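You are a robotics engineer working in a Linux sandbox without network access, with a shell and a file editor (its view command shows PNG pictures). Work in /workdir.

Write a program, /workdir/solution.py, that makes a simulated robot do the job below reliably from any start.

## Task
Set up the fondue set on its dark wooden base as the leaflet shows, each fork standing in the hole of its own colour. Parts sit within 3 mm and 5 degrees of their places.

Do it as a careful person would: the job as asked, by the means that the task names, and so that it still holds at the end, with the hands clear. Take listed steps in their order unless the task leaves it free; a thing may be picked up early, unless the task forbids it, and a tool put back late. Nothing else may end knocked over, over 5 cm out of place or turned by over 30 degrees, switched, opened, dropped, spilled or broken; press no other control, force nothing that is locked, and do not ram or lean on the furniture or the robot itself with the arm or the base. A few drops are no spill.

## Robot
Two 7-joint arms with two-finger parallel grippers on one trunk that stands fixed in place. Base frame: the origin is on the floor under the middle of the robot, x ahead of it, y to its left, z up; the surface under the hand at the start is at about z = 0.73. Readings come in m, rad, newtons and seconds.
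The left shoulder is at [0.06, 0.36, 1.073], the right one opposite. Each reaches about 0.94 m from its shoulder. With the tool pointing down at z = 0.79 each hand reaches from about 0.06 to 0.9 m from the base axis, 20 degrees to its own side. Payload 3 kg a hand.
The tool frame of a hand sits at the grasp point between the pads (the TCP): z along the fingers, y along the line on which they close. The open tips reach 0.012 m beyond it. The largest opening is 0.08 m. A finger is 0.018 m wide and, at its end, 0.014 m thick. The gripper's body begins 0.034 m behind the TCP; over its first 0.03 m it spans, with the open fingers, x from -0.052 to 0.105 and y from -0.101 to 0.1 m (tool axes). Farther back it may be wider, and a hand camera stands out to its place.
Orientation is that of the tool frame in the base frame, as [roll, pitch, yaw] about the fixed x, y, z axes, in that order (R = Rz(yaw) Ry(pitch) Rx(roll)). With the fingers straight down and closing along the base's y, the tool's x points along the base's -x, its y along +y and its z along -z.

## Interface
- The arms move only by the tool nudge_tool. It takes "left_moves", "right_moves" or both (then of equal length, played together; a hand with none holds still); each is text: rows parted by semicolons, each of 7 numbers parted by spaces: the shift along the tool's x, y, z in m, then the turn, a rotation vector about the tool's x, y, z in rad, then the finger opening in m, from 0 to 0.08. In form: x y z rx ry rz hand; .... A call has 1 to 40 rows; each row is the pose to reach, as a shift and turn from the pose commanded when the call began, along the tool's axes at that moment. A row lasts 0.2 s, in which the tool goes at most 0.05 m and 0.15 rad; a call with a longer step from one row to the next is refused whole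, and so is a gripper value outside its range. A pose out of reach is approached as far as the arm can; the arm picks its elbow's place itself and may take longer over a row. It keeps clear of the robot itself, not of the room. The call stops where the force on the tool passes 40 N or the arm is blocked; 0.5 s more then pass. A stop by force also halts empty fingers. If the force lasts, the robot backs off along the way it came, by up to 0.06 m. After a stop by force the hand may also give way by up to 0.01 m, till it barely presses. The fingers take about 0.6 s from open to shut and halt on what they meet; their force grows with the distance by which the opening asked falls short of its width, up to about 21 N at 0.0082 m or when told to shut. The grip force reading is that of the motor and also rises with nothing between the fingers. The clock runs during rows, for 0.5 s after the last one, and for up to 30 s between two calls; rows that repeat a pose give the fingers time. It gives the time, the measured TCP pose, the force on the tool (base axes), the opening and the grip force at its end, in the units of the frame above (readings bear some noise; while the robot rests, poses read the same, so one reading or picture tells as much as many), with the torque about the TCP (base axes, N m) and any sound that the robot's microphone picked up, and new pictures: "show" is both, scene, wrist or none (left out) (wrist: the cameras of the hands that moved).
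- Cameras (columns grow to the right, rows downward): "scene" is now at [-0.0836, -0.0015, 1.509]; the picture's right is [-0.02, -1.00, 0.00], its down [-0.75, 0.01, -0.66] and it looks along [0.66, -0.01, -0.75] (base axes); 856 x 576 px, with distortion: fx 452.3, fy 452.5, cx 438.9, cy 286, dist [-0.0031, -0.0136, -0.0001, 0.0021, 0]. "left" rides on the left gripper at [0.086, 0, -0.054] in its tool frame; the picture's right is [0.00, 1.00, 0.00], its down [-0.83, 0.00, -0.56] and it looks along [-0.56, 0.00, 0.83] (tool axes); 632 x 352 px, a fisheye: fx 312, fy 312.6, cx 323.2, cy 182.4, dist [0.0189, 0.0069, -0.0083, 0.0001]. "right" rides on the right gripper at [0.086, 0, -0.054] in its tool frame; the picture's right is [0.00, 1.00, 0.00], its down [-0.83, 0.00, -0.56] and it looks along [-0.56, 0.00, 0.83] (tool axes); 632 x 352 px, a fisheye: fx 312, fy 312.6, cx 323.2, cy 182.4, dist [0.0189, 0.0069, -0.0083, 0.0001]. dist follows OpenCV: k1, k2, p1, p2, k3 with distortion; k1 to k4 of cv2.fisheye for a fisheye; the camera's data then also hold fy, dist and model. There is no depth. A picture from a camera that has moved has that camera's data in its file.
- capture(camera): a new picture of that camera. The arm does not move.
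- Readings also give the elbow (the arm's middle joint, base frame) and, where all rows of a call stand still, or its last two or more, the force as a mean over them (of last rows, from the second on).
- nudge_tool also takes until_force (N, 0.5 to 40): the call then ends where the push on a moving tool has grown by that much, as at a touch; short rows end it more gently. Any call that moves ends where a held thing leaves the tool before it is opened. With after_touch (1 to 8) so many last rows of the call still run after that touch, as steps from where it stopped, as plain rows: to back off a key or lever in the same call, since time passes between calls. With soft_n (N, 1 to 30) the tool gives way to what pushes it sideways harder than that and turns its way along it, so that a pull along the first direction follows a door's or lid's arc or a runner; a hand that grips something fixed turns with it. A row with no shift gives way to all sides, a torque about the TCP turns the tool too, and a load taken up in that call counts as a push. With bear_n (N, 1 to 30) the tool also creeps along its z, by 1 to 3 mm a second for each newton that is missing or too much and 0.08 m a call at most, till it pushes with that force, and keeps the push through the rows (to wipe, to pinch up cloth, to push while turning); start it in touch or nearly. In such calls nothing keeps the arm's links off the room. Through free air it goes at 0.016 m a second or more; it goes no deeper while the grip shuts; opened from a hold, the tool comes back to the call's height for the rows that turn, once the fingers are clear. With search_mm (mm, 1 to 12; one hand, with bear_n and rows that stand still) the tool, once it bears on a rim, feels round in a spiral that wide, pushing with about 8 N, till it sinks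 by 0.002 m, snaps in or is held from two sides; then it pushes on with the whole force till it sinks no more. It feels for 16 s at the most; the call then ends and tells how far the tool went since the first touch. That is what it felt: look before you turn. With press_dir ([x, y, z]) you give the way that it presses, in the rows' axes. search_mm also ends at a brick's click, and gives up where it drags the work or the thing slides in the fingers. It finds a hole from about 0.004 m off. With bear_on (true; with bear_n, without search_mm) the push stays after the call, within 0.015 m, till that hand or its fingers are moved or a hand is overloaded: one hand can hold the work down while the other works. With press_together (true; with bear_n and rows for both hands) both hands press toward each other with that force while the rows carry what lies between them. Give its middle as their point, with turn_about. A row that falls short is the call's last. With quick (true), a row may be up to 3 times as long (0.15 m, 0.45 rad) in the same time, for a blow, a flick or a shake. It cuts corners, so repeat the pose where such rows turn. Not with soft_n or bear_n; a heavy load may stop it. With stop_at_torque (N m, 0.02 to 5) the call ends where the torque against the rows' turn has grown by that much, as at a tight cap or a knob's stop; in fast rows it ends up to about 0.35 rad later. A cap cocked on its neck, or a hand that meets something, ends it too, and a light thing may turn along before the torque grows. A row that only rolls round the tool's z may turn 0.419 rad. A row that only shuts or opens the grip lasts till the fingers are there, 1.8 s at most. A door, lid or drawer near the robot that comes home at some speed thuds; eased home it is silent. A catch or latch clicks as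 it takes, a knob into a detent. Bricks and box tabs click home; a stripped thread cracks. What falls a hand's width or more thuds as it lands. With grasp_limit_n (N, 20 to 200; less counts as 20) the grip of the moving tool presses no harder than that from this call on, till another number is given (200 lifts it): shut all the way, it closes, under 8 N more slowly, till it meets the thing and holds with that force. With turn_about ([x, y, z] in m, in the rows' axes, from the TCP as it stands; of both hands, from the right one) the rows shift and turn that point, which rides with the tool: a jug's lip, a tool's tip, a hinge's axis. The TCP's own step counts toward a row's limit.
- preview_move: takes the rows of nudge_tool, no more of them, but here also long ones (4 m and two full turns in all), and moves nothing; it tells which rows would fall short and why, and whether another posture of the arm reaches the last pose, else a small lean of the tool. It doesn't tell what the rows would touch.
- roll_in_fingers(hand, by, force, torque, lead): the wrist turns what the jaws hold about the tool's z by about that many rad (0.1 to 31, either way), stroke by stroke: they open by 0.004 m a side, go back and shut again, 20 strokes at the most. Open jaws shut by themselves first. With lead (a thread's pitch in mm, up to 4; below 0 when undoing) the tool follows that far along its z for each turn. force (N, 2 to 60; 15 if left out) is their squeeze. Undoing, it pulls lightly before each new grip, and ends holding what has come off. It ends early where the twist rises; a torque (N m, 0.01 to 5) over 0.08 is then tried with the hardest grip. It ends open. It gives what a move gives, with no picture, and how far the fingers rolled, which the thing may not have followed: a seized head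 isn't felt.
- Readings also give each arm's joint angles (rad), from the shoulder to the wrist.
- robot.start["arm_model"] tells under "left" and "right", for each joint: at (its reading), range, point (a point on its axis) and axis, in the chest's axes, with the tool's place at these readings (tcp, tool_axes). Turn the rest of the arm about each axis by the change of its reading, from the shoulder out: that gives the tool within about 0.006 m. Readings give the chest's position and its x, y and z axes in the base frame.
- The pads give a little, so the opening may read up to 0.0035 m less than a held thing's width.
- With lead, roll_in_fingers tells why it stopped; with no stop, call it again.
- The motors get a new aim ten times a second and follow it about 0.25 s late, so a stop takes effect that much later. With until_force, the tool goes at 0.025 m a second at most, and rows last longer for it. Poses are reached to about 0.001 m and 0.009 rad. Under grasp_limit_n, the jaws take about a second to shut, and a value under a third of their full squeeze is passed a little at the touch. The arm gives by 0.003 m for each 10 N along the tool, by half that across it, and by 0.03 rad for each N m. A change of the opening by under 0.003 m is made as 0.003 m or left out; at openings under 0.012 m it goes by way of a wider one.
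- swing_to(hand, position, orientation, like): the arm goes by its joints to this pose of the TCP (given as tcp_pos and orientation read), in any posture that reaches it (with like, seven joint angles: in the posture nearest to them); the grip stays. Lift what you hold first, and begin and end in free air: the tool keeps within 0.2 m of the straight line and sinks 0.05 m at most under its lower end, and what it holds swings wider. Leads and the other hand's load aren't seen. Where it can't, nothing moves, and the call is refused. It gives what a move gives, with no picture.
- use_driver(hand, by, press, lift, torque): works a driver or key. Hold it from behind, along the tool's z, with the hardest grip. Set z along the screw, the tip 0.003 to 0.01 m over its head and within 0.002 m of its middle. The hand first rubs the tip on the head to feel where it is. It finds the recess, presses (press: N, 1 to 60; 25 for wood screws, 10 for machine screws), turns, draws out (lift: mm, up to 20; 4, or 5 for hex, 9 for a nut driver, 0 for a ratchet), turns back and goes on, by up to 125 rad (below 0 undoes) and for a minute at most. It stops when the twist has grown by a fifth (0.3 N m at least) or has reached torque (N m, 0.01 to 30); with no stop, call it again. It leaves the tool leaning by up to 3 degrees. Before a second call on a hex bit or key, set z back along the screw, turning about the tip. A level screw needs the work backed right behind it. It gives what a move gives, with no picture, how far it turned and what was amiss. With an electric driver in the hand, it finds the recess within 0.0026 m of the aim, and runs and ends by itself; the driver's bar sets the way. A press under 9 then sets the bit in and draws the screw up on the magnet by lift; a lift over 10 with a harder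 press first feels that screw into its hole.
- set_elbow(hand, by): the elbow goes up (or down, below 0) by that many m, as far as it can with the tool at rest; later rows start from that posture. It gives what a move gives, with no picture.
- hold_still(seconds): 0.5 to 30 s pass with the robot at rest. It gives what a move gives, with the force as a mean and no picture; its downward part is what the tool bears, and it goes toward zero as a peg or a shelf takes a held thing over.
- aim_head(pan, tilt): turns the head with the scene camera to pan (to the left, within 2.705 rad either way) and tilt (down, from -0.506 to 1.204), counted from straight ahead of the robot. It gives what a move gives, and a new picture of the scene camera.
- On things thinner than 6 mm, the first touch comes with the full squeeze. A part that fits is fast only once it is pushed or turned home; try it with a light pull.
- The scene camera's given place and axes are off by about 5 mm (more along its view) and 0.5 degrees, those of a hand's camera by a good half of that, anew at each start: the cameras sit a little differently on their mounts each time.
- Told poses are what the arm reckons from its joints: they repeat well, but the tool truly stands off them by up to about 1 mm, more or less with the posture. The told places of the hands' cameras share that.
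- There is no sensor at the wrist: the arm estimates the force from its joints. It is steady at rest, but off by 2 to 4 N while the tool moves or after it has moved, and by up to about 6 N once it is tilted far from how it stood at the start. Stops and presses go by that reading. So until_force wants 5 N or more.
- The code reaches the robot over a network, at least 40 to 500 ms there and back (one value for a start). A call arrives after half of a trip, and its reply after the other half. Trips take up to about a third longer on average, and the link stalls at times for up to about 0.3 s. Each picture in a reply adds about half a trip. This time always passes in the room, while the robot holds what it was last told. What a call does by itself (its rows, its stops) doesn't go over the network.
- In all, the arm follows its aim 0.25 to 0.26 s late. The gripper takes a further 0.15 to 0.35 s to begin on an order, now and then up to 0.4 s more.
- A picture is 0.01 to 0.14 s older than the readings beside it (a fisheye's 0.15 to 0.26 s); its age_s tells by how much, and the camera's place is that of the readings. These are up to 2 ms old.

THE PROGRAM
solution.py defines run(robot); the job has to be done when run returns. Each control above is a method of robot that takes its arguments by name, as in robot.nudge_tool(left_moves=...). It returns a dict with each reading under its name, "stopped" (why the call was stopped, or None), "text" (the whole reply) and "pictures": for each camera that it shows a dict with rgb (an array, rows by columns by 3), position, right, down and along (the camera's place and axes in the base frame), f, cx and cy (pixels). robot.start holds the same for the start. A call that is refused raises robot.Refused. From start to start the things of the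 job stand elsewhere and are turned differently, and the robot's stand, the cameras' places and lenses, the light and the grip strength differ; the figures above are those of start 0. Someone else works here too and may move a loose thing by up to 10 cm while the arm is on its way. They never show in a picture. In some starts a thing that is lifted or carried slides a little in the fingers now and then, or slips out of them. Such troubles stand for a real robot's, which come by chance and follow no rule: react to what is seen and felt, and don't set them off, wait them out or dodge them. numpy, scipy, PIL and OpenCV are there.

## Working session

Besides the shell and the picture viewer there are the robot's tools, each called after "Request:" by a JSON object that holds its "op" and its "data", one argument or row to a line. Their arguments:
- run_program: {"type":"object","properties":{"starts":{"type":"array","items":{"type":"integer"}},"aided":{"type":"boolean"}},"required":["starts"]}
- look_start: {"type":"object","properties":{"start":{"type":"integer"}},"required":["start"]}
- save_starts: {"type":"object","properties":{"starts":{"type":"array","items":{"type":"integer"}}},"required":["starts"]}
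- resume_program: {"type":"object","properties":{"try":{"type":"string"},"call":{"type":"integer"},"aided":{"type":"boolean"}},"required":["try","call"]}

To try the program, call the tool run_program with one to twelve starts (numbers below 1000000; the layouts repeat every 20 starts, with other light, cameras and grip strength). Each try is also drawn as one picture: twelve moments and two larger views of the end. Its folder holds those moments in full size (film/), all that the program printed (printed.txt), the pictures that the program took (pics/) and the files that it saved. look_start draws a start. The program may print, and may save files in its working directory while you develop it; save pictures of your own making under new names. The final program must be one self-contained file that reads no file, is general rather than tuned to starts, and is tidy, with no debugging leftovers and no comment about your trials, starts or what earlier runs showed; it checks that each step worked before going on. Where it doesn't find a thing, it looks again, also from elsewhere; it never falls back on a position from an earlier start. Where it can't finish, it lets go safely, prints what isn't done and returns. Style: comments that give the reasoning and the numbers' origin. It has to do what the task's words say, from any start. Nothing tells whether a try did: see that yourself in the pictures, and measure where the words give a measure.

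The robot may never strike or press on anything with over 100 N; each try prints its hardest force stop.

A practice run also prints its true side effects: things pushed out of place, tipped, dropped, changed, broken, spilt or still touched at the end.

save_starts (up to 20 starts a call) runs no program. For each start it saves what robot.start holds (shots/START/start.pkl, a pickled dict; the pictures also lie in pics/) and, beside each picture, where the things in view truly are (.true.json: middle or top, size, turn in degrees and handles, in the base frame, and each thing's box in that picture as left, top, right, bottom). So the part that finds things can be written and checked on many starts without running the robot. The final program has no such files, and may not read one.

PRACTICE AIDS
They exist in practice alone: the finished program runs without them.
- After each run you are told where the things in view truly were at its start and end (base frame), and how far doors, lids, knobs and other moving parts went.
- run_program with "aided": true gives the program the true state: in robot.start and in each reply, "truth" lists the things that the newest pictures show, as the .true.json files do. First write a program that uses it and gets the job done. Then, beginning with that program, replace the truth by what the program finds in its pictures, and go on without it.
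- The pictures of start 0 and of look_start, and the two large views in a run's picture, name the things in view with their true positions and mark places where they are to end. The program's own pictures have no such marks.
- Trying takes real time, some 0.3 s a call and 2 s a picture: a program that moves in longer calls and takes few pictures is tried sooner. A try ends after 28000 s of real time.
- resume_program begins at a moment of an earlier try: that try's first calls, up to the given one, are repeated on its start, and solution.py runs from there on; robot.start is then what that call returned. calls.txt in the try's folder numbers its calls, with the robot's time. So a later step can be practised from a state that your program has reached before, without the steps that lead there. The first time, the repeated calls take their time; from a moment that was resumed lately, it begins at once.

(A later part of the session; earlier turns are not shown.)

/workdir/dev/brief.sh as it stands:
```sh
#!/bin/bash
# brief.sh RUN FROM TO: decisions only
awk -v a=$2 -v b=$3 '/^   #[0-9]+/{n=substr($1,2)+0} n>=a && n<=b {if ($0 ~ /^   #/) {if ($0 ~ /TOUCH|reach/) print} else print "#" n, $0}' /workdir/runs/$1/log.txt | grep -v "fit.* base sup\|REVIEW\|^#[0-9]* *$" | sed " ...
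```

```bash
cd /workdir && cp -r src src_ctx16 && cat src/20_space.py
```

```text
# ---------------------------------------------------------------------------------------------
# The hands, and the room that they need
# ---------------------------------------------------------------------------------------------

def fingers(opening):
    """Pad, slanted shank and root of both fingers, in the tool frame."""
    half = opening / 2
    left = [((-0.009, half, -0.012), (0.009, half + 0.014, 0.012)),
            ((-0.010, half + 0.002, -0.021), (0.010, half + 0.021, -0.012)),
            ((-0.010, half + 0.008, -0.034), (0.010, half + 0.027, -0.021))]
    return Solid(boxes=left + [((a[0], -b[1], a[2]), (b[0], -a[1], b[2])) for a, b in left])


def pad_outline(opening):
    """Edges of the black pads and of their white shanks, as the hand camera sees them. The sizes
    were fitted to pictures of many cameras, whose mounts' errors average out."""
    front, top, tip, seam, back = 0.00875, -0.00595, 0.009, 0.0092, 0.0141
    pieces = []
    for mirror in ((1, 1, 1), (1, -1, 1)):
        for a, b, outward, contrast, count in (
                ((front, seam, top + 0.002), (front, seam, tip - 0.002), Y, DARK_INSIDE, 14),
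                ((0.007, seam - 0.001, top), (-0.007, seam - 0.001, top), Y, DARK_INSIDE, 10),
                ((front, 0.001, tip), (front, seam - 0.001, tip), Z, DARK_INSIDE, 8),
                ((front, seam + 0.001, tip), (front, back - 0.001, tip), Z, ANY, 3),
                ((front, 0.002, top), (front, seam - 0.001, top), -Z, ANY, 6),
                ((front, back, top + 0.004), (front, back, tip - 0.002), Y, ANY, 10)):
            a, b = (np.add(p, opening / 2 * Y) * mirror for p in (a, b))
            pieces.append(line(a, b, outward * mirror, contrast, count))
    return Edges.join(pieces)


# The hand in its tool frame, measured in side views: the body; then the box on its back, the
# camera, its strut, and the arm's last link.
PALM = ((-0.024, -0.103, -0.112), (0.024, 0.103, -0.034))
HAND = Solid([(0.046, 0.046, -0.20, -0.107)],
             [PALM, ((-0.053, -0.018, -0.082), (-0.025, 0.018, -0.040)),
              ((0.078, -0.017, -0.082), (0.112, 0.017, -0.046)),
              ((0.024, -0.007, -0.098), (0.078, 0.007, -0.070))])
HAND_SKIN = HAND.points(0.014)
# The hand camera's nominal place on the tool: it looks 34.2 degrees back toward the fingers.
CAMERA_MOUNT = Pose((0.086, 0, -0.054), rot(-0.5971 * Y) @ rot(np.pi / 2 * Z))

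# The clearance that is ample, (sideways, below). The wrist's is large because the arm picks its
# elbow's place itself, which moves the wrist by a few cm.
AMPLE_FINGERS, AMPLE_HAND, AMPLE_WRIST = (0.0075, 0.003), (0.02, 0.012), (0.04, 0.04)
AMPLE_UNDER_WAY = (0.015, 0.015)


class HeightMap:
    """How high the things on the table stand at each place. The hand always comes from above,
    so whatever is under a thing's top counts as solid. `clutter` is a second such map, of things
    whose heights are only guessed."""

    CELL = 0.0025
    ORIGIN = np.array([0.0, -1.0])
    SHAPE = (520, 800)

    def __init__(self, level, clutter=None):
        self.level, self.heights = level, np.full(self.SHAPE, level, np.float32)
        self.clutter = clutter or self
        self.grown = {}

    @classmethod
    def places(cls, z):
        xy = np.moveaxis(np.indices(cls.SHAPE), 0, -1) * cls.CELL + cls.ORIGIN
        return np.dstack([xy, np.full(cls.SHAPE, z)])

    @classmethod
    def cells(cls, points):
        return tuple(np.clip(((points[..., i] - float(cls.ORIGIN[i])) / cls.CELL + 0.5)
                             .astype(np.int32), 0, cls.SHAPE[i] - 1) for i in range(2))

    def add(self, points):
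        """Raises the map to these surface points, which lie closer together than its cells."""
        np.maximum.at(self.heights, self.cells(points), points[:, 2].astype(np.float32))
        self.grown = {}

    def within(self, margin):
        """The map of the greatest heights within `margin`."""
        radius = int(round(margin / self.CELL))
        if radius not in self.grown:
            disc = cv2.getStructuringElement(cv2.MORPH_ELLIPSE, (2 * radius + 1,) * 2)
            self.grown[radius] = cv2.dilate(self.heights, disc)
        return self.grown[radius]

    def gap(self, points, margin=0.0):
        """How far each set of points (..., n, 3) stands above everything within `margin`."""
        return np.min(points[..., 2] - self.within(margin)[self.cells(points)], -1)

    def room(self, points, ample):
        """Clearance of each set of points as a share of `ample`: 1 at most, and below 0 where
        they are inside something."""
        cells, (sideways, below) = self.cells(points), ample
        gaps = {share: np.min(points[..., 2] - self.within(share * sideways)[cells], -1)
                for share in (0.33, 0.67, 1.0)}
        return np.max([np.minimum(share, gap / below) for share, gap in gaps.items()], 0)


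# ---------------------------------------------------------------------------------------------
# The arms
# ---------------------------------------------------------------------------------------------

DOWN = np.diag([-1.0, 1.0, -1.0])
FULL_OPENING, PAD_WIDTH, TIP_LENGTH, TIP_THICKNESS = 0.08, 0.018, 0.012, 0.014
# Lengths from the arm model: TCP to the wrist's level, the wrist's sideways step, shoulder to
# elbow, elbow to wrist, and the angle by which the forearm's axis misses the elbow.
WRIST_BACK, WRIST_STEP, UPPER_ARM, FOREARM, FOREARM_SKEW = 0.207, 0.088, 0.3266, 0.3928, 0.2116
LONGEST_REACH = 0.708           # 11 mm short of the stretched arm
# Wrist and forearm, as the head camera shows them, are covered by balls of 52 mm radius. Their
# centres: (along the wrist's hinge toward the other arm, back along the forearm).
WRIST_BALLS = ((0, 0), (0.04, 0), (0.08, 0), (0.075, 0.06), (0.055, 0.12), (0.02, 0.18), (0, 0.24))
WRIST_DOME = 0.052 * np.concatenate([ring_points(np.sin(t), -np.cos(t), count)
                                     for t, count in ((0, 1), (0.5, 6), (1.0, 10), (1.5, 12))])


def tool_turn(yaw, lean=0.0):
    """Fingers down, camera behind them when seen along `yaw`; lean tips them away from it."""
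    return rot(yaw * Z) @ rot(-lean * Y) @ DOWN


class Posture:
    """Where wrist and forearm stand for tool poses (p, R), with the elbow up."""

    def __init__(self, arm, p, R):
        z = R[..., 2]
        hub = p - WRIST_BACK * z
        outward = unit((hub - arm.shoulder) * [1, 1, 0])
        forearm = unit(outward - 0.5 * Z)
        for _ in range(4):
            step = unit(forearm - np.sum(forearm * z, -1, keepdims=True) * z)
            wrist = hub - WRIST_STEP * step
            reach = np.linalg.norm(wrist - arm.shoulder, axis=-1, keepdims=True)
            ahead = (wrist - arm.shoulder) / reach
            up = unit(Z - ahead[..., 2:] * ahead)
            cosine = (FOREARM ** 2 + reach ** 2 - UPPER_ARM ** 2) / (2 * FOREARM * reach)
            slope = np.arccos(np.clip(cosine, -1, 1)) + FOREARM_SKEW
            forearm = np.cos(slope) * ahead - np.sin(slope) * up
        self.wrist, self.forearm, self.reach = wrist, forearm, reach[..., 0]
        slope -= FOREARM_SKEW
        self.elbow = wrist - FOREARM * (np.cos(slope) * ahead - np.sin(slope) * up)
        self.hinge = -arm.mirror * np.cross(z, step)
        bend = (np.arccos(np.clip(np.sum(forearm * z, -1), -1, 1))
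                * np.sign(np.sum(step * outward, -1)))
        # The last joint reads 0 with the camera toward the wrist; the two arms are mirrored.
        roll = arm.mirror * np.arctan2(np.sum(step * R[..., 1], -1), -np.sum(step * R[..., 0], -1))
        middle, half_range = np.mean(arm.roll_range), np.ptp(arm.roll_range) / 2
        self.roll = middle + wrap(roll - middle)
        # 1 is comfortable and 0 the limit: of the arm's length, of folding it (0.26 m), of the
        # wrist coming straight (its two rolls then line up), and of the last joint's range.
        self.ease = np.minimum.reduce([
            (LONGEST_REACH - self.reach) / 0.03, (self.reach - 0.26) / 0.04,
            (bend - 0.25) / 0.2, (half_range - 0.25 - np.abs(self.roll - middle)) / 0.2,
            np.ones_like(self.reach)])

    def skin(self):
        """Points on the underside of the wrist and of the forearm's last 0.24 m."""
        centres = [self.wrist + a * self.hinge - b * self.forearm for a, b in WRIST_BALLS]
        points = np.stack(centres, -2)[..., None, :] + WRIST_DOME
        return points.reshape(*self.reach.shape, len(centres) * len(WRIST_DOME), 3).astype(np.float32)


def straight(poses, stride):
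    """Rows that lead from pose to pose in even steps of at most `stride` m, or 5 rad for each m
    of it."""
    efforts = np.cumsum([0] + [max(np.linalg.norm(b.p - a.p), 1e-9,
                                   np.linalg.norm(rotvec(a.R.T @ b.R)) / 5) / stride
                               for a, b in zip(poses, poses[1:])])
    marks = np.interp(np.linspace(0, efforts[-1], int(efforts[-1]) + 2)[1:-1], efforts,
                      np.arange(len(poses)))
    return [poses[int(mark)].toward(poses[int(mark) + 1], mark % 1) for mark in marks] + [poses[-1]]


class Trouble(Exception):
    """Something did not go as planned; the text says what."""


class Arm:
    """One arm with its hand camera. Every move is reckoned from the measured pose, so that the
    small steady gap between that and the commanded one drops out."""

    def __init__(self, robot, side):
        self.robot, self.side = robot, side
        self.mirror = -1 if side == "left" else 1
        start = robot.start
        model = start["arm_model"][side]
        self.shoulder = np.add(start["chest position"], model["point"][0])
        self.roll_range = model["range"][6]
        self.take_readings(start)
        self.opening = FULL_OPENING
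        self.mount_error, self.mount_support, self.cast = Pose(), 0.0, np.ones(3)

    def take_readings(self, reply):
        self.reply = reply
        angles = reply[self.side + "_orientation"]
        self.pose = Pose(reply[self.side + "_tcp_pos"],
                         Rotation.from_euler("xyz", angles).as_matrix())
        self.width = reply[self.side + "_gripper_width"]

    def run(self, poses, show=False, **options):
        """Plays these poses as rows. Tells whether a touch that was asked for ended them."""
        origin = self.pose
        while poses:
            steps = [origin.inv() @ pose for pose in poses[:40]]
            turns = [rotvec(step.R) for step in steps]
            # A rotation vector flips at half a turn, so a call ends well before that.
            count = next((i for i, t in enumerate(turns) if np.linalg.norm(t) > 2.6), len(turns))
            rows = [" ".join(f"{v:.6f}" for v in (*step.p, *turn, self.opening))
                    for step, turn in zip(steps[:count], turns)]
            if show and count == len(poses):
                options["show"] = "wrist"
            try:
                reply = self.robot.nudge_tool(**{self.side + "_moves": ";".join(rows)}, **options)
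            except self.robot.Refused as refusal:
                raise Trouble(f"a move was refused: {refusal}") from refusal
            self.take_readings(reply)
            stopped = reply["stopped"] or ""
            if "as much as was asked" in stopped or "it sank" in stopped:
                return True
            if stopped or "out of reach" in reply["text"]:
                raise Trouble(stopped or f"the {self.side} arm fell short")
            origin, poses = poses[count - 1], poses[count:]
        return False

    def glide(self, goal, stride=0.015, show=False, **options):
        """A straight move at `stride` m a row. The arm follows 0.25 s late and a picture is as
        much older again, so two rows that stand still come before one."""
        return self.run(straight([self.pose, goal], stride) + [goal] * (2 * show), show, **options)

    def follow(self, route):
        """Plays a route and gives the view from its end."""
        self.run(route + route[-1:] * 2, show=True)
        return self.view()

    def set_opening(self, opening):
        if opening != self.opening:
            self.opening = opening
            self.run([self.pose] * 3)

    def raise_elbow(self):
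        """The elbow can sink over many moves. From 2 cm on, that takes the wrist further from its
        reckoned place than the clearance allows for."""
        lack = Posture(self, self.pose.p, self.pose.R).elbow[2] - self.reply[self.side + "_elbow"][2]
        if lack > 0.02:
            with suppress(self.robot.Refused):
                self.take_readings(self.robot.set_elbow(hand=self.side, by=float(lack)))

    @property
    def twisted(self):
        """Passing over the shoulder can leave its two rolls half a turn from where they belong,
        and so against their limits."""
        return abs(self.reply[self.side + "_joint angles"][2]) > np.pi / 2

    def straighten(self, like):
        """Takes up the posture nearest to these joint angles, if the elbow has strayed."""
        reckoned = Posture(self, self.pose.p, self.pose.R).elbow
        if self.twisted or np.linalg.norm(reckoned - self.reply[self.side + "_elbow"]) > 0.05:
            with suppress(self.robot.Refused):
                self.take_readings(self.robot.swing_to(
                    hand=self.side, position=list(self.reply[self.side + "_tcp_pos"]),
                    orientation=list(self.reply[self.side + "_orientation"]), like=like))

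    def is_near(self, goal):
        off = self.pose.inv() @ goal
        return np.linalg.norm(off.p) < 0.02 and np.linalg.norm(rotvec(off.R)) < 0.2

    def holds(self, part):
        return self.opening == 0 and part.widths[0] < self.width < part.widths[1]

    def view(self):
        """The hand camera's picture, from the last reply if it came with one."""
        picture = self.reply.get("pictures", {}).get(self.side)
        if picture is None:
            picture = self.robot.capture(camera=self.side)["pictures"][self.side]
        view = View(picture, self.cast)
        self.pose = view.pose @ CAMERA_MOUNT.inv()
        view.pose, view.arm = view.pose @ self.mount_error, self
        view.screens = [(self.pose, fingers(self.width)), (self.pose, Solid(boxes=[PALM]))]
        return view

    def calibrate(self):
        """Finds how the camera sits on its mount from where it sees the wide open fingers, whose
        place is known; the try in which most of their outline agreed is kept. Their white shanks
        tell its colour cast."""
        view, pads = self.view(), pad_outline(self.width)
        view.pose, view.screens = CAMERA_MOUNT, []
        shanks = [(0.01, side * (self.width / 2 + y), z) for side in (1, -1)
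                  for y, z in np.linspace((0.011, -0.016), (0.019, -0.027), 6)]
        self.cast = self.cast * view.balance(shanks, np.ones(3))
        # The mount is off by some 3 mm and 0.25 degrees, and more along the line of sight.
        guess = Guess(Pose(), [0.003, 0.003, 0.004, 0.004, 0.004, 0.004], CAMERA_MOUNT)
        fit = search([view], lambda eye: pads, guess)
        if fit.support > self.mount_support:
            self.mount_error = CAMERA_MOUNT.inv() @ fit.pose.inv() @ CAMERA_MOUNT
            self.mount_support = fit.support

    def score(self, heights, p, R, *openings):
        """How well the arm can stand at many tool poses: the least of its ease and of the
        clearances of fingers (at these openings), hand and wrist, each 1 where ample."""
        score = Posture(self, p, R).ease
        for skin, ample in (*((fingers(opening).points(0.007), AMPLE_FINGERS) for opening in openings),
                            (HAND_SKIN, AMPLE_HAND), (None, AMPLE_WRIST)):
            ok = score > 0
            points = Posture(self, p[ok], R[ok]).skin() if skin is None else carried(skin, p[ok], R[ok])
            score[ok] = np.minimum(score[ok], heights.room(points, ample))
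        return score
```

```bash
cd /workdir && cat src/50_moves.py
```

```text
# ---------------------------------------------------------------------------------------------
# Choosing grips, viewpoints and routes
# ---------------------------------------------------------------------------------------------

TURNS = np.radians(np.arange(0, 360, 7.5))
STAND_OFF = 0.07                # from here, over its grip, the camera sees the whole of a part
MOST_LEAN = np.radians(65)      # beyond this, what is said of the posture no longer holds
SKEWS = np.radians([0, 20, -20, 40, -40, 60, -60])
MEETING_PLACE = np.array([0.52, 0.0, 1.06])     # in easy reach of both arms, and over everything


def stack(poses):
    return np.array([pose.p for pose in poses]), np.array([pose.R for pose in poses])


class Grips:
    """All grips on a part at one pose, by style and by turn about its axis: whether they are
    possible for an arm (score over 0), and how good they are (merit). With `at_hand`, only those
    count that are right under the hand as it stands. A side grip may be set at a `skew` to the
    rod, which the pads then swing round as they shut."""

    def __init__(self, arm, heights, part, pose, askew=False, side_grips=None, at_hand=False, skew=0.0):
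        self.arm, self.part, self.pose, self.sideways = arm, part, pose, bool(side_grips)
        # The top of a rod that is in no socket may be 4 mm further from where it is seen.
        self.opening = part.opening + 0.008 * (askew and part.fallen and not self.sideways)
        if skew:
            self.opening = (2 * part.barrel[0] + PAD_WIDTH * abs(np.sin(skew))) / np.cos(skew) + 0.008
        turns, grips = [Pose(R=rot(turn * Z)) for turn in TURNS], side_grips or part.grips()
        self.local = [[turn @ Pose(grip.p * Z, rot(skew * X)) @ grip.shifted(-grip.p * Z) for turn in turns]
                      for grip in grips]
        p, R = (np.array(a) for a in zip(*map(stack, self.local)))
        self.allowed = part.can_grip(p, R, askew) | self.sideways
        p, R = self.tools = pose(p), pose.R @ R
        posture = Posture(arm, p + STAND_OFF * Z, R)
        lean = np.arccos(np.clip(-R[..., 2, 2], -1, 1))
        turn = self.turn_from(arm.pose)
        # The hand comes straight down till its tips are 4 mm beyond the top, then along the axis.
        self.along = 0 if self.sideways else part.height - part.grip_height + 0.016
        way = np.minimum(np.linalg.norm((p + self.along * pose.axis - arm.pose.p)[..., :2], axis=-1), 0.1)
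        self.score = np.minimum(posture.ease, (MOST_LEAN - lean) / 0.15)
        if at_hand:
            self.score[(way > 0.02) | (turn > 0.2)] = -1
        if skew:
            spine = np.linspace(0, part.height, 40)[:, None] * Z
            swung = np.array([carried(grip.inv()(spine), *tools) for grip, *tools in zip(grips, p, R)])
            self.score[heights.gap(swung) < -0.002] = -1
        # A side grip feels for the surface under it, so it needs less room there.
        ok = self.score > 0
        self.score[ok] = np.minimum(self.score[ok], arm.score(
            heights, p[ok] + 0.002 * self.sideways * Z, R[ok], self.opening, np.mean(part.widths)))
        # Best are an upright part and hand, little moving, and fingers clear of clutter.
        tips = carried(fingers(self.opening).points(0.007), p, R)
        amid_clutter = np.mean(tips[..., 2] < heights.clutter.within(0.005)[heights.cells(tips)], -1)
        self.merit = (0.15 * self.score - 0.35 * pose.tilt - 0.25 * lean - 0.03 * np.abs(posture.roll)
                      - 0.02 * turn - 0.3 * way - np.sqrt(amid_clutter) - 0.4 * abs(skew))
        for failed in part.failed_grips:
            self.merit -= 0.4 * (np.linalg.norm(p - failed.p, axis=-1) < 0.02) * (self.turn_from(failed) < 0.4)

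    def turn_from(self, pose):
        return np.arccos(np.clip((np.sum(self.tools[1] * pose.R, (-1, -2)) - 1) / 2, -1, 1))

    def level(self):
        """Leaves the grips whose fingers, on their way down, pass on either side of a rod."""
        self.score[np.abs(self.tools[1][..., 2, 1]) > 0.27 * np.sin(self.pose.tilt)] = -1
        return self

    def avoid(self, points):
        """Marks down the grips that bring the hand near these points of the other hand. The two
        fingers' tips do come to 11 mm of each other."""
        tree, ok = KDTree(points), self.score > 0
        for skin, ample in ((fingers(self.opening).points(0.007), 0.01), (HAND_SKIN, 0.025)):
            gaps = tree.query(carried(skin, *self.tools)[ok], distance_upper_bound=ample)[0].min(-1)
            self.score[ok] = np.minimum(self.score[ok], 2 * gaps / ample - 1)
        return self


class Transfer:
    """The best way for one arm to take a part from one pose to another with a single grip."""

    def __init__(self, source, target):
        part = self.part = source.part
        self.arm, self.opening, self.sideways = source.arm, source.opening, source.sideways
        self.to_hand_over = False
        turn = TURNS[None, :] - TURNS[:, None]
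        fits = np.abs(wrap(turn, part.period)) < 1e-3 if part.period and not self.sideways else True
        score = np.minimum(source.score[:, :, None], target.score[:, None, :])
        score = np.where(source.allowed[:, :, None] & fits, score, -1)
        merit = np.where(score > 0, score + source.merit[:, :, None] + target.merit[:, None, :], -9)
        best = style, i, j = np.unravel_index(np.argmax(merit), merit.shape)
        self.score, self.merit = score[best], merit[best]
        self.tool = source.pose @ source.local[style][i]
        self.source, self.target = self.tool @ target.local[style][i].inv(), spun(target.pose, turn[i, j])
        clear = self.tool.shifted(source.along * self.source.axis)
        self.way_in = [clear.shifted((STAND_OFF - source.along) * Z), clear, self.tool]


def best_transfer(pairs):
    return max(itertools.starmap(Transfer, pairs), key=lambda transfer: transfer.merit)


def plan_transfer(sources, arms, heights, target, stages):
    """A transfer by one of these sets of grips straight to the target or, where no grip suits
    both ends well, to that one of the `stages` from which the best second one leads there."""
    def grips(pose):
        return {arm: Grips(arm, heights, sources[0].part, pose) for arm in arms}

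    def best(sources, targets):
        return best_transfer((source, targets[source.arm]) for source in sources)

    targets = grips(target)
    plan = best(sources, targets)
    # A second handling has its own risk, so it must gain a third of the ample room.
    worth = plan.score + 0.33
    for stage in stages:
        if worth > 0.6:
            break
        first = best(sources, grips(stage))
        if first.score > worth:
            second = best(grips(first.target).values(), targets)
            if second.score > worth:
                plan, worth = first, min(first.score, second.score)
    return plan


def plan_sideways(heights, rod, poses, targets, to_hand_over, at_hand, skews=(0.0,)):
    """A transfer that takes a rod from the side, as it is at one of these poses, to one of the
    targets, which are listed for each arm."""
    grips = partial(Grips, heights=heights, part=rod, side_grips=rod.side_grips(to_hand_over))
    plan = best_transfer(pair for arm in targets for pair in itertools.product(
        [grips(arm, pose=pose, at_hand=at_hand, skew=skew).level() for pose in poses for skew in skews],
        [grips(arm, pose=pose) for pose in targets[arm]]))
    plan.to_hand_over = to_hand_over
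    return plan


def presses(along):
    """Turns of the tool in which a level edge at the end of the shut fingers lies across a rod, so
    that it doesn't roll it aside; with the point that touches, and whether that is on a pad."""
    found = []
    for yaw, aside, side in itertools.product(TURNS, (0, 0.004, -0.004), (1, -1)):
        edges = [(Y, (-side * PAD_WIDTH / 2, aside, TIP_LENGTH), (1, 15, 30, 45)),
                 (X, (aside, side * TIP_THICKNESS, TIP_LENGTH), (12, 24))]
        found += [(tool_turn(yaw) @ rot(side * lean * edge), touch, edge is Y)
                  for edge, touch, leans in edges for lean in np.radians(leans)
                  if abs(tool_turn(yaw) @ edge @ along) < 0.9]
    return map(np.array, zip(*found))


def plan_drag(arms, heights, rod, pose):
    """Where a lying rod leaves no room for a grip, shut fingers may still get onto its barrel and
    draw it lengthwise to where there is room. Gives the arm, its tool pose at the touch and the
    shift, or None."""
    radius, bottom, top = rod.barrel
    along, surface = unit(pose.axis * (1, 1, 0)), pose(rod.surface)
    # What only grazes its sides will guide it, so just the strip along its middle must be free.
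    keel = surface[np.abs((surface - pose.p) @ np.cross(Z, along)) < 0.002]
    R, touches, on_pad = presses(along)
    spots = pose(np.arange(bottom + 0.008, top - 0.005, 0.012)[:, None, None] * Z) + radius * Z
    p = spots - np.einsum("nij,nj->ni", R, touches)
    R = np.broadcast_to(R, (*p.shape, 3))
    grips = partial(Grips, heights=heights, part=rod, side_grips=rod.side_grips(False))
    best, drag = 0.0, None
    for arm, way in itertools.product(arms, (along, -along)):
        # Beside the pads the fingers slide, so those are best that have far to go on the barrel.
        ahead = (top - bottom) / 2 + (pose(rod.barrel_middle) - spots) @ way
        hold, room = np.maximum(on_pad, 8 * ahead - 0.15) + ahead, np.ones(p.shape[:2])
        for length in np.arange(0, 0.2, 0.01):
            shift = length * way
            # Pressed where it overhangs the ground, the rod would tip up.
            room[heights.gap(spots + shift, 0.005) > 2 * radius + 0.004] = 0
            # The hand needs room to sink by 4 mm, should the fingers run off the rod.
            ok = room > 0
            room[ok] = np.minimum.reduce([room[ok], arm.score(heights, p[ok] + shift, R[ok], 0.0),
                                          arm.score(heights, p[ok] + shift - 0.004 * Z, R[ok])])
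            merits = np.sqrt(np.maximum(room, 0)) * hold * (1 - length)
            if merits.max() <= best or heights.gap(keel + shift) < heights.gap(keel) - 0.004:
                break
            gain = max(grips(taker, pose=pose.shifted(shift)).level().score.max() for taker in arms)
            if length and gain * merits.max() > best:
                i = np.unravel_index(np.argmax(merits), merits.shape)
                best, drag = gain * merits[i], (arm, Pose(p[i], R[i]), shift)
    return drag


def held_up(arm, rod):
    """Poses in which a rod is held out to the other hand, so tilted that neither has to lean far."""
    turns = [rot(-arm.mirror * np.radians(degrees) * X) for degrees in (45, 60, 75)]
    return [Pose(MEETING_PLACE - R @ rod.middle, R) for R in turns]


def plan_viewpoint(arms, heights, target, distance, slant, facing):
    """The arm and tool pose whose camera has a free view of a point from this distance, or from
    a little further if need be, and as nearly as may be at this slant from the vertical and
    along `facing`, either way."""
    R = np.array([tool_turn(yaw, np.radians(lean)) for yaw in TURNS[::2] for lean in range(-30, 31, 15)])
    along = R @ CAMERA_MOUNT.axis
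    options = []
    for arm, further in itertools.product(arms, (0, 0.05, 0.1)):
        p = target - (distance + further) * along - R @ CAMERA_MOUNT.p
        sight = target - np.linspace(0.06, distance, 40)[:, None] * along[:, None]
        scores = [arm.score(layer, p, R, FULL_OPENING) for layer in (heights, heights.clutter)]
        score = np.minimum.reduce([*scores, heights.gap(sight, 0.01) / 0.01])
        merit = (score - 0.05 * np.abs(Posture(arm, p, R).roll) - 5 * further
                 - 0.3 * np.linalg.norm(p - arm.pose.p, axis=1)
                 - 0.4 * np.abs(np.arccos(-along[:, 2]) - slant) + 0.7 * np.minimum(np.abs(along @ facing), 0.6))
        options += [(merit[i], arm, Pose(p[i], R[i])) for i in np.flatnonzero(score > 0.3)]
    if not options:
        raise Trouble("no hand camera can get a view there")
    return max(options, key=lambda option: option[0])[1:]


def turning(arm, start, goal):
    """The tool's orientation as a function of the share of the way, and the whole angle. The
    lean and the turn about the vertical are blended apart, and the turn goes the way round
    that keeps the last joint within its range."""
    leans, yaws, rolls = [], [], []
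    for pose in (start, goal):
        lean, away = swing(-Z, pose.axis), pose.p - arm.shoulder
        leans.append(rotvec(lean))
        yaws.append(Pose(R=lean.T @ pose.R @ DOWN).yaw)
        rolls.append(np.arctan2(away[1], away[0]) - arm.mirror * Posture(arm, pose.p, pose.R).roll)
    lean, turn = leans[1] - leans[0], rolls[1] - rolls[0]
    turn += wrap(yaws[1] - yaws[0] - turn)
    return (lambda t: rot(leans[0] + t * lean) @ rot((yaws[0] + t * turn) * Z) @ DOWN,
            abs(turn) + np.linalg.norm(lean))


def cheapest_way(places, tolls):
    """The rows and columns of the cheapest way over a grid of places, from the middle of its first
    row to the middle of its last. A step costs its length times the toll where it is taken."""
    index = np.arange(tolls.size).reshape(tolls.shape)
    steps = [(index[:-1], index[1:]), (index[:, :-1], index[:, 1:]),
             (index[:-1, :-1], index[1:, 1:]), (index[:-1, 1:], index[1:, :-1])]
    a, b = (np.concatenate([ends.ravel() for ends in side]) for side in zip(*steps))
    lengths = np.linalg.norm(places.reshape(-1, 3)[a] - places.reshape(-1, 3)[b], axis=1) + 1e-6
    graph = csr_matrix((lengths * (tolls.flat[a] + tolls.flat[b]), (a, b)), (tolls.size,) * 2)
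    way, last = ([row[len(row) // 2]] for row in (index[0], index[-1]))
    _, (onward,) = dijkstra(graph, False, last, return_predecessors=True)
    while way[-1:] != last:
        way.append(onward[way[-1]])
    return np.transpose(np.unravel_index(way, tolls.shape))


def plan_route(arm, heights, goal, load=None):
    """Rows that take the tool up, across and down to `goal`, no higher than the things on the
    way demand, and round them where that is shorter. `load` is a held part's skin, in the tool
    frame; it is kept over open ground, where it would do least harm if it fell."""
    start, span = arm.pose, goal.p - arm.pose.p
    orientation, angle = turning(arm, start, goal)
    skin = np.concatenate([HAND_SKIN, fingers(arm.width).points(0.01)] + [load] * (load is not None))

    def clear_poses(shares, offsets):
        """Poses at these shares of the straight way and offsets from it, raised as needed."""
        p = start.p + shares[..., None] * span + offsets[..., None] * unit(np.cross(Z, span))
        R = np.reshape([orientation(share) for share in shares.flat], (*shares.shape, 3, 3))
        R = np.broadcast_to(R, (*p.shape, 3))
        body, wrist = carried(skin, p, R), Posture(arm, p, R).skin()
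        p[..., 2] += np.max([np.maximum(below - layer.gap(points, sideways), 0)
                             for layer, points, (sideways, below) in (
                                 (heights, body, AMPLE_UNDER_WAY), (heights, wrist, AMPLE_WRIST),
                                 (heights.clutter, body, AMPLE_UNDER_WAY))], 0)
        return p, R

    shares = np.linspace(0, 1, int(max(np.linalg.norm(span) / 0.02, angle / 0.15)) + 2)
    offsets = grid((0.24, 0.02)).ravel()
    p, R = clear_poses(shares[:, None], offsets)
    # A climb counts twice, as does a step with the load off the board. One at the end of the
    # arm's reach, or with the load beside something as high as the pot, counts five times.
    ease = Posture(arm, p, R).ease
    tolls = 1 + 4 * (1 - ease) ** 2 + 100 * (ease < -0.2)
    if load is not None:
        under = heights.cells(p + R @ load.mean(0))
        tolls += heights.heights[under] < heights.level + BOARD_THICKNESS / 2
        tolls += sum(8 * (layer.within(margin)[under] - heights.level)
                     for layer in (heights, heights.clutter) for margin in (0.03, 0.05, 0.08))
    rows, columns = cheapest_way(p * (1, 1, 2), tolls).T
    # The grid's steps are cut in three and their corners rounded off.
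    thirds = np.arange(-2, 3 * len(rows)) / 3
    p, R = clear_poses(*(uniform_filter1d(np.interp(thirds, np.arange(len(rows)), values), 5)
                         for values in (shares[rows], offsets[columns])))
    # Each point is as high as its neighbours need, and the way rises and falls just once.
    z = maximum_filter1d(p[:, 2], 5)
    p[:, 2] = np.minimum(np.maximum.accumulate(z), np.maximum.accumulate(z[::-1])[::-1])
    if Posture(arm, p, R).ease.min() < -0.3:
        raise Trouble(f"the {arm.side} arm has no way there within its reach")
    # Rows of 25 mm are an easy pace, at which corners are cut by a few mm only.
    return straight([start, *map(Pose, p, R), goal], 0.025)
```

```bash
cd /workdir && dev/brief.sh 036_start415 205 228
```

```text
#206 fit[169] sup 0.70 view 0.72 p [728.2 78.1 749.4] tilt 0.9 yaw 90.0 marks 0.68/40 |  [ 0. -1. 0.4] tilt 0.0 yaw 90.0
#206 => off [-0.1 -0.1 -0. ] tilt 0.9 yaw 0.0 misfit 0.18
#206 CARRY fork
#206 plan left score 1.00 lean 0 grip [ 0. 0. 175.] target [127. 50. 10.]
#207 fit[170] sup 0.99 view 0.76 p [574.1 218.9 739.4] tilt 0.2 yaw 90.1 marks 1.00/44 |  [-0.7 0.1 0.4] tilt 0.0 yaw 90.0
#207 plan left score 1.00 lean 0 grip [ 0. -0. 175.] target [127. 50. 10.]
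#207 GRASP left score 1.00 lean 0 grip [ 0. -0. 175.] target [127. 50. 10.]
#210 fit[171] sup 0.94 view 1.00 p [573.9 218.1 805.3] tilt 0.4 yaw 90.0 held tcp [ -0.1 -1.4 174. ] marks 0.96/52 |  [-1.2 0.7 1.3] tilt 0.0 yaw 90.0
#210 INSERT fork
 #211 t703 L rows 10 {pic} -> p [634.7 136.5 985.7] F [-0.2 1.5 1.2] w 0.0 TOUCH e2/0
#213 fit[172] sup 0.15 view 1.00 p [623.8 108.9 739.9] tilt 0.2 yaw 90.0 loose marks 0.57/32 NOSHOW |  [29.7 45.6 91.9] tilt 90.0 yaw 0.0
#213 find True 3s
#213 fit[173] sup 0.79 view 0.90 p [595. 160. 744.7] tilt 90.2 yaw -0.7 FOUND marks 1.00/32 |  [-0.1 0. -0.6] tilt 90.0 yaw 0.0
#213 fork: stopped in row 5 (left hand): the held thing left the tool; the commanded pose is now the measured one
#213 CHECK_BOARD 
#217 fit[175] sup 0.87 view 0.73 p [775.6 77.7 748.8] tilt 0.3 yaw 90.1 marks 0.94/38 |  [-0.9 0.8 -0.2] tilt 0.0 yaw 90.0
#217 fit[177] sup 0.81 view 0.73 p [726.9 78.5 748.7] tilt 0.2 yaw 90.0 marks 0.83/38 |  [-0.2 0.2 -0.3] tilt 0.0 yaw 90.0
#217 fit[179] sup 0.96 view 0.34 p [ 676.1 -176.7 748.7] tilt 0.1 yaw -89.9 marks 0.99/32 |  [-0.6 0.3 -0.3] tilt 0.0 yaw -90.0
#219 fit[181] sup 0.91 view 0.73 p [ 726.6 -177. 749. ] tilt 0.1 yaw 90.1 marks 0.89/38 |  [-0.6 -0.1 -0. ] tilt 0.0 yaw 90.0
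#219 fit[183] sup 0.93 view 0.71 p [ 775. -176.9 749.1] tilt 0.1 yaw -90.0 marks 0.92/38 |  [-1.9 0. 0.1] tilt 0.0 yaw -90.0
#219 CARRY fork
#219 CONFIRM fork
#220 fit[184] sup 0.78 view 0.68 p [587.9 159.7 746.4] tilt 91.5 yaw 3.3 loose marks 0.94/32 |  [-0.6 -0.1 -1.2] tilt 90.0 yaw 0.0
#221 fit[185] sup 1.00 view 0.32 p [589.5 159.9 745.6] tilt 93.6 yaw 4.9 LOCATE True first 0.84 dihedral 1 marks 0.89/9 |  [ 3.6 0.4 -5.5] tilt 90.0 y
#221 plan left score 0.24 lean 11 LAY o18 grip [ 0. 10. 68.] target [280. -78. 5.]
#224 fit[186] sup 0.30 view 0.56 p [589.6 160.1 745.9] tilt 93.6 yaw 4.8 loose marks 0.29/8 NOSHOW |  [ 3.4 0.7 -5.2] tilt 90.0 yaw 0.0
#224 SEEK fork
#224 fork: the was not found
#224 CHECK_BOARD 
#224 CARRY fork
#224 SEEK fork
#224 fork: the was not found
#224 CHECK_BOARD 
#224 Not done: the did not get to its place. Not in place: fork.
#224 The left arm did not get clear: the left arm has no way there within its reach
#224 END calls 224 real 1043 s cpu 121 s
```

```bash
cd /workdir && cat src/60_job.py | head -330
```

```text
# ---------------------------------------------------------------------------------------------
# The job
# ---------------------------------------------------------------------------------------------

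PARK = np.array([0.42, 0.62, 1.12])     # beside the head camera's picture, and over everything
PARK_JOINTS = [-0.6, -0.4, 0.0, 2.3, 0.0, 1.0, 0.0]     # facing there, with no roll in the arm
HEAD_AIMS = ((0.0, 0.85), (0.45, 0.85), (-0.45, 0.85), (0.0, 0.6), (0.0, 1.1))      # pan, tilt
# Spots on and round the board, a little closer together than a hand camera sees from 0.3 m.
LOOKOUTS = grid((0.5, 0.25), (0.25, 0.25), (0, 1)).reshape(-1, 3) + (0, 0.1, 0)
ATTEMPTS = 8
LEAST_SCORE = 0.15              # a grip with less of the ample room is worth moving forks for
# How a part may hang off its last known pose, about the TCP, with y along the line on which the
# pads close and z along the part: gripped as it was seen, gripped after a mishap, or after
# sliding down and swinging.
IN_FINGERS = (0.0025, 0.001, 0.0, 0.025, 0.05, 0.03)
ASKEW = (0.005, 0.001, 0.0, 0.025, 0.08, 0.03)
SLID = (0.002, 0.001, 0.003, 0.025, 0.08, 0.03)
SLIDE_ROOM = 0.03               # about the pads' length: the most that a part can slide and stay


class Job:
    def __init__(self, robot):
        self.robot = robot
        self.arms = [Arm(robot, side) for side in ("left", "right")]
        self.table = None
        self.head_error, self.head_cast = Pose(), np.ones(3)
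        self.base_seen_by = None
        self.steps = []

    # Getting about

    def park(self, arm):
        side = -arm.mirror
        goal = Pose(PARK * (1, side, 1), tool_turn(0.6 * side))
        if np.linalg.norm(arm.pose.p - goal.p) > 0.03:
            # Until the table has been seen, all is taken as full up to the parking height.
            heights = self.table.heights() if self.table else HeightMap(PARK[2] - 0.03)
            arm.run(plan_route(arm, heights, goal))
            arm.straighten(PARK_JOINTS)

    def other(self, arm):
        return self.arms[arm is self.arms[0]]

    def travel(self, arm, goal, part=None):
        """Takes a hand, with the part that it holds, to `goal` and gives its view there."""
        self.park(self.other(arm))
        if arm.twisted and not part:
            self.park(arm)
        arm.raise_elbow()
        # The part is given room to slide down on the way.
        load = part and part.in_hand(part.skin) - (SLIDE_ROOM - AMPLE_UNDER_WAY[1]) * arm.pose.R[2]
        return arm.follow(plan_route(arm, self.table.heights(), goal, load))

    # Looking

    def head_view(self, aim=None):
        for arm in self.arms:
            self.park(arm)
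        if aim:
            self.robot.aim_head(pan=aim[0], tilt=aim[1])
            self.robot.hold_still(seconds=0.5)
        view = View(self.robot.capture(camera="scene")["pictures"]["scene"], self.head_cast)
        view.pose = view.pose @ self.head_error
        return view

    def hand_view(self, place, distance, arms=None, slant=0.6, facing=0 * Z):
        """A hand camera's view of a place in the base's frame; an upright hand's slant is 0.6."""
        heights, place = self.table.heights(), self.table.base(place)
        return self.travel(*plan_viewpoint(arms or self.arms, heights, place, distance, slant, facing))

    def survey(self):
        """Finds the base and all parts, turning the head if the base doesn't show."""
        for arm in self.arms:
            arm.calibrate()
            self.park(arm)
            arm.calibrate()
        for aim in (None, *HEAD_AIMS):
            view = self.head_view(aim)
            fit = find_base(view)
            if fit.support > 0.52 and self.take_stock(view, fit.pose):
                return
        raise Trouble("the base was not found")

    def take_stock(self, view, base):
        """Notes what the head camera shows; tells whether a close look confirms the base."""
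        self.head_cast = self.head_cast * view.balance(base(BARE_BOARD), BOARD_COLOUR)
        table = self.table = Table(base, find_leaflet(view, base))
        # The racks are fixed to the board. Each rod is looked at before it is taken.
        table.parts = [Leg(Pose(slot)) for slot in LEG_SLOTS] + [Fork(Pose(slot)) for slot in FORK_SLOTS]
        for kind in (Crown, Ring, Collar, Pot, Cup):
            table.parts.append(kind())
            table.find(view, table.parts[-1])
        table.note_clutter(view)
        close = self.hand_view(BLOCK_TOP * Z, 0.25).behind(table.screens(FIXTURES))
        fit = search([close], base_marks, Guess(base, BASE_FROM_AFAR))
        if fit.support > 0.5:
            self.head_error = view.pose.inv() @ fit.pose @ base.inv() @ view.pose
            table.base = fit.pose
        return fit.support > 0.5

    def check_board(self):
        """The board lies loose, so a collision may have dragged it, with all that is on it."""
        table, view = self.table, self.head_view()
        fit, bar = find_base(view), rate(view, base_outline, table.base).support + 0.15
        moved = np.linalg.norm(fit.pose(FORK_HOLES) - table.base(FORK_HOLES), axis=1).max()
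        if moved > 0.006 and fit.support > max(bar, 0.4):
            table.leaflet, table.base = fit.pose.inv() @ table.base @ table.leaflet, fit.pose
            table.note_clutter(view)
            self.refit_base(self.hand_view(BLOCK_TOP * Z, 0.3), BASE_FROM_AFAR)

    def refit_base(self, view, sigma=BASE_FROM_NEAR, marks=base_marks):
        """Sets the base where this view shows it. What is then measured against it in the same
        view is free of the errors of that arm and camera."""
        table = self.table
        guess = Guess(upright(table.base.p, table.base.yaw), sigma)
        fit = search([view.behind(table.screens(FIXTURES))], marks, guess)
        if fit.support > 0.5 and fit.in_view > 0.08:
            table.base, self.base_seen_by = fit.pose, view.arm

    def inspect(self, view, part, anywhere=True):
        """Measures a part in a close view, where it should be or else anywhere; tells whether
        it is there."""
        table = self.table
        if part.seat and part.is_near(part.seat):
            self.refit_base(view)
        fit = table.measure(view, part, part.pose)
        # A round part that was dropped can match fairly at a wrong tilt, so all others are tried.
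        sure = table.note(part, fit) and (fit.support > 0.7 or not (part.circles and part.dropped_at))
        return table.find(view, part) if anywhere and not sure else not part.lost

    def confirm(self, part):
        """Takes a close look at a part seen from afar, where one thing can pass for another. One
        picture tells a thin thing's distance poorly, so a lying rod is seen from two sides."""
        def look(arms, other_sight):
            across = unit(np.cross((base @ part.pose).axis, other_sight)) * part.lies
            return self.hand_view(part.pose(spot), 0.25, arms, facing=across)

        base, spot = self.table.base, part.barrel_middle if part.lies else part.middle
        part.lost = True                        # so the hand keeps well above it
        for _ in range(3):
            first = look(self.arms, Z)
            if not (self.inspect(first, part) and part.lies):
                break
            second = look([first.arm], base(part.pose(spot)) - first.pose.p)
            if self.table.locate(part, first, second):
                break
        return not part.lost

    def seek(self, part):
        """Looks for a lost part where it was last, from the head, and then all round there,
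        straight down so as to see into the gaps between things."""
        last = part.pose(part.middle) if part.pose else np.mean(BOARD, 0)
        spots = sorted(LOOKOUTS, key=lambda spot: np.linalg.norm(spot - last))
        looks = [partial(self.hand_view, last, 0.3), self.head_view]
        looks += [partial(self.hand_view, spot, 0.3, slant=0) for spot in (last, *spots)]
        decoys = []
        for look in looks:
            with suppress(Trouble):
                if self.table.find(look(), part, decoys):
                    decoys.append(self.table.base(part.pose(part.middle)))
                    if self.confirm(part):
                        return
        part.tries += ATTEMPTS // 2
        raise Trouble(f"the {part.name} was not found")

    def review(self, parts):
        """Measures again parts that were in their seats, in as few views as will show them. One
        that is covered even in its own view is taken to be still there."""
        def is_seen(part):
            sight = rate(view.behind(self.table.screens(part)), part.outline, self.table.base @ part.pose)
            return sight.in_view > 0.3 and self.inspect(view, part, anywhere=False)

        while parts:
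            view = self.hand_view(parts[0].pose(parts[0].middle), 0.3)
            parts = [part for part in parts if not is_seen(part) and part is not parts[0]]

    def assign_forks(self):
        """Gives each fork the hole whose paint is nearest to its handle's hue."""
        table, forks = self.table, self.table.of(Fork)
        view = self.hand_view(FORK_SLOTS.mean(0) + 0.06 * Z, 0.3)
        for fork in forks:
            for distance in (None, 0.2, 0.25):
                if distance:
                    view = self.hand_view(fork.pose(0.06 * Z), distance)
                fit = table.measure(view, fork, fork.pose)
                if table.note(fork, fit):
                    fork.tint = tint_of(fork.colour_in(view.behind(table.screens(fork)), fit.pose))
                    break
        view = self.hand_view(BLOCK_TOP * Z, 0.25)
        self.refit_base(view)
        paints = []
        for hole in FORK_HOLES:
            ring = ring_points(0.0095, BLOCK_TOP, 24, hole)
            colours = view.behind(table.screens()).colours(table.base(ring))
            if len(colours) < 8:
                colours = self.hand_view(hole, 0.2).colours(table.base(ring))
            paints.append(tint_of(np.median(colours, 0)))
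        hues = unit([np.zeros(3) if fork.lost else fork.tint for fork in forks])
        for fork, hole in zip(forks, linear_sum_assignment(hues @ unit(paints).T, maximize=True)[1]):
            fork.seat = Pose(FORK_HOLES[hole] - fork.sink * Z)
            if fork.lost:                       # it will be sought by the colour that is left over
                fork.tint = paints[hole]

    # Handling

    def plan_onward(self, sources, heights):
        """The transfer of a part toward its seat by one of these sets of grips. A rod may be stood
        in another socket on the way, for another grip to take it on; best in a rack or near its seat."""
        table, part = self.table, sources[0].part
        stages = sorted(table.vacant(part), key=lambda pose: abs(pose.p[0] - part.seat.p[0]) - at_racks(pose))
        return plan_transfer(sources, self.arms, heights, table.base @ part.aim,
                             [table.base @ pose for pose in stages])

    def plan(self, part, without=(), over=None):
        """How to take a part from where it is: as if the parts `without` were not there, or with
        the arm that is `over` it."""
        heights, poses = self.table.heights(part, *without), part.readings(self.table.base @ part.pose)
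        arms, at_hand = [over] if over else self.arms, bool(over)
        plans = [self.plan_onward([Grips(arm, heights, part, pose, part.askew, at_hand=at_hand)
                                   for arm in arms for pose in poses], heights)]
        if part.lies:
            # Its turn about its axis doesn't matter to a side grip, so two readings will do.
            meetings = {arm: held_up(arm, part) for arm in arms}
            plans.append(plan_sideways(heights, part, poses[:2], meetings, True, at_hand))
            # Where it lies too awkwardly to be handed over, it is first laid in the open.
            if max(plan.score for plan in plans) < LEAST_SCORE:
                places = {arm: self.table.open_places(arm, part) for arm in arms}
                if any(places.values()):
                    plans.append(plan_sideways(heights, part, poses[:1], places, False, at_hand, SKEWS))
        return max(plans, key=lambda plan: plan.merit)

    def stand(self, part, place):
        """Takes a part to a place other than its seat, where thrice the tolerance will do."""
        seat, tries = part.seat, part.tries
        part.seat, part.tries, part.allowed = place, 0, 3.0
        try:
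            self.assemble([part])
            part.tries = tries
        finally:
            part.seat, part.allowed = seat, AIMED_MISFIT

    def make_room(self, part):
        """Where the tall forks keep the hand from a loose part, stands the nearest ones elsewhere
        for a while. Tells whether it did."""
        table = self.table
        if isinstance(part, Rod) and not part.fallen:
            return False
        forks = sorted((fork for fork in table.of(Fork) if not fork.fallen and not fork.lost),
                       key=lambda fork: np.linalg.norm(fork.pose.p - part.pose.p))[:3]
        count = next((n for n in range(1, len(forks) + 1) if self.plan(part, forks[:n]).score > 0.3), 0)
        for fork in forks[:count]:
            # Not in its own hole, as that step comes later; and far from the part, yet near by.
            sockets = [pose for pose in table.vacant(fork) if np.linalg.norm(pose.p - part.pose.p) > 0.2
                       and all(np.linalg.norm(pose.p - own.seat.p) > 0.01 for own in (fork, part))]
            if not sockets:
                return False
            part.displaced.append((fork, Pose(fork.socket_at(fork.pose).p)))
            self.stand(fork, max(sockets, key=lambda pose: np.linalg.norm(pose.p - part.pose.p)
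                                 - 0.9 * np.linalg.norm(pose.p - fork.pose.p)))
        return count > 0

    def draw_out(self, rod):
        """Draws a lying rod toward where it can be gripped; tells whether it did. The rod slides
        under the fingers about as easily as on the wood, so it may follow only half of the way."""
        base = self.table.base
        drag = rod.lies and rod.drags < 4 and plan_drag(
            self.arms, self.table.heights(rod), rod, base @ rod.pose)
        if not drag:
            return False
        arm, tool, shift = drag
        rod.drags, rod.located = rod.drags + 1, False
        arm.set_opening(0.0)
        self.travel(arm, tool.shifted(STAND_OFF * Z))
        try:
            if arm.glide(tool.shifted(-0.006 * Z), 0.003, until_force=6) and arm.pose.p[2] < tool.p[2] + 0.005:
                arm.glide(arm.pose.shifted(-0.003 * Z))         # which the arm's give makes 8 N
                arm.glide(arm.pose.shifted(shift), 0.005, until_force=15)
                rod.pose = rod.pose.shifted(0.5 * (arm.pose.p - tool.p) * (1, 1, 0) @ base.R)
        finally:
            arm.glide(arm.pose.shifted(STAND_OFF * Z), 0.01)
        return True

    def take_apart(self, part):
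        """Where the set itself, or what fell on it, keeps the hand from a part, takes the last parts
        back to where they were laid out till there is room, and then that one. Tells whether it did."""
        moved = [other for other in self.steps[::-1] if other is not part and not other.is_near(other.home)]
        poses, seat, part.seat, count = [other.pose for other in moved], part.seat, part.home, 0
        if not part.is_near(part.home) and self.plan(part, moved).score > LEAST_SCORE:
            for n, other in enumerate(moved, 1):
                if count or not self.table.is_free(other, other.home):
                    break
                other.pose = other.home
                count = n * (self.plan(part).score > LEAST_SCORE)
        part.seat = seat
        for other, pose in zip(moved, poses):
            other.pose = pose
        for other in moved[:count] + [part][:count]:
            self.stand(other, other.home)
        return count > 0

    @contextmanager
    def trying(self, plan):
        """Where a grip fails, the part is sought anew and other grips on it are preferred."""
        try:
            yield
        except Trouble:
            plan.part.failed_grips.append(plan.tool)
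            plan.part.lost = True
            raise

    def approach(self, part):
        """Brings a hand over a part, where the close view confirms the planned grip."""
        missed_at = None
        for _ in range(6):
            if part.lies and not part.located and not part.lost:
                self.confirm(part)
            if part.lost:
                self.seek(part)
            plan = self.plan(part)
            if plan.score < LEAST_SCORE and self.make_room(part) or plan.score <= 0 and self.draw_out(part):
                continue
            if plan.score <= 0:
                part.lost = not self.take_apart(part)
                raise Trouble(f"no grip on the {part.name} had room and reach")
            arm = plan.arm
            if isinstance(part, Collar) and arm is not self.base_seen_by:
                # In the hand it will hide the base, so this arm measures that beforehand.
                self.refit_base(self.hand_view(0.1 * Z, 0.3, [arm]))
```

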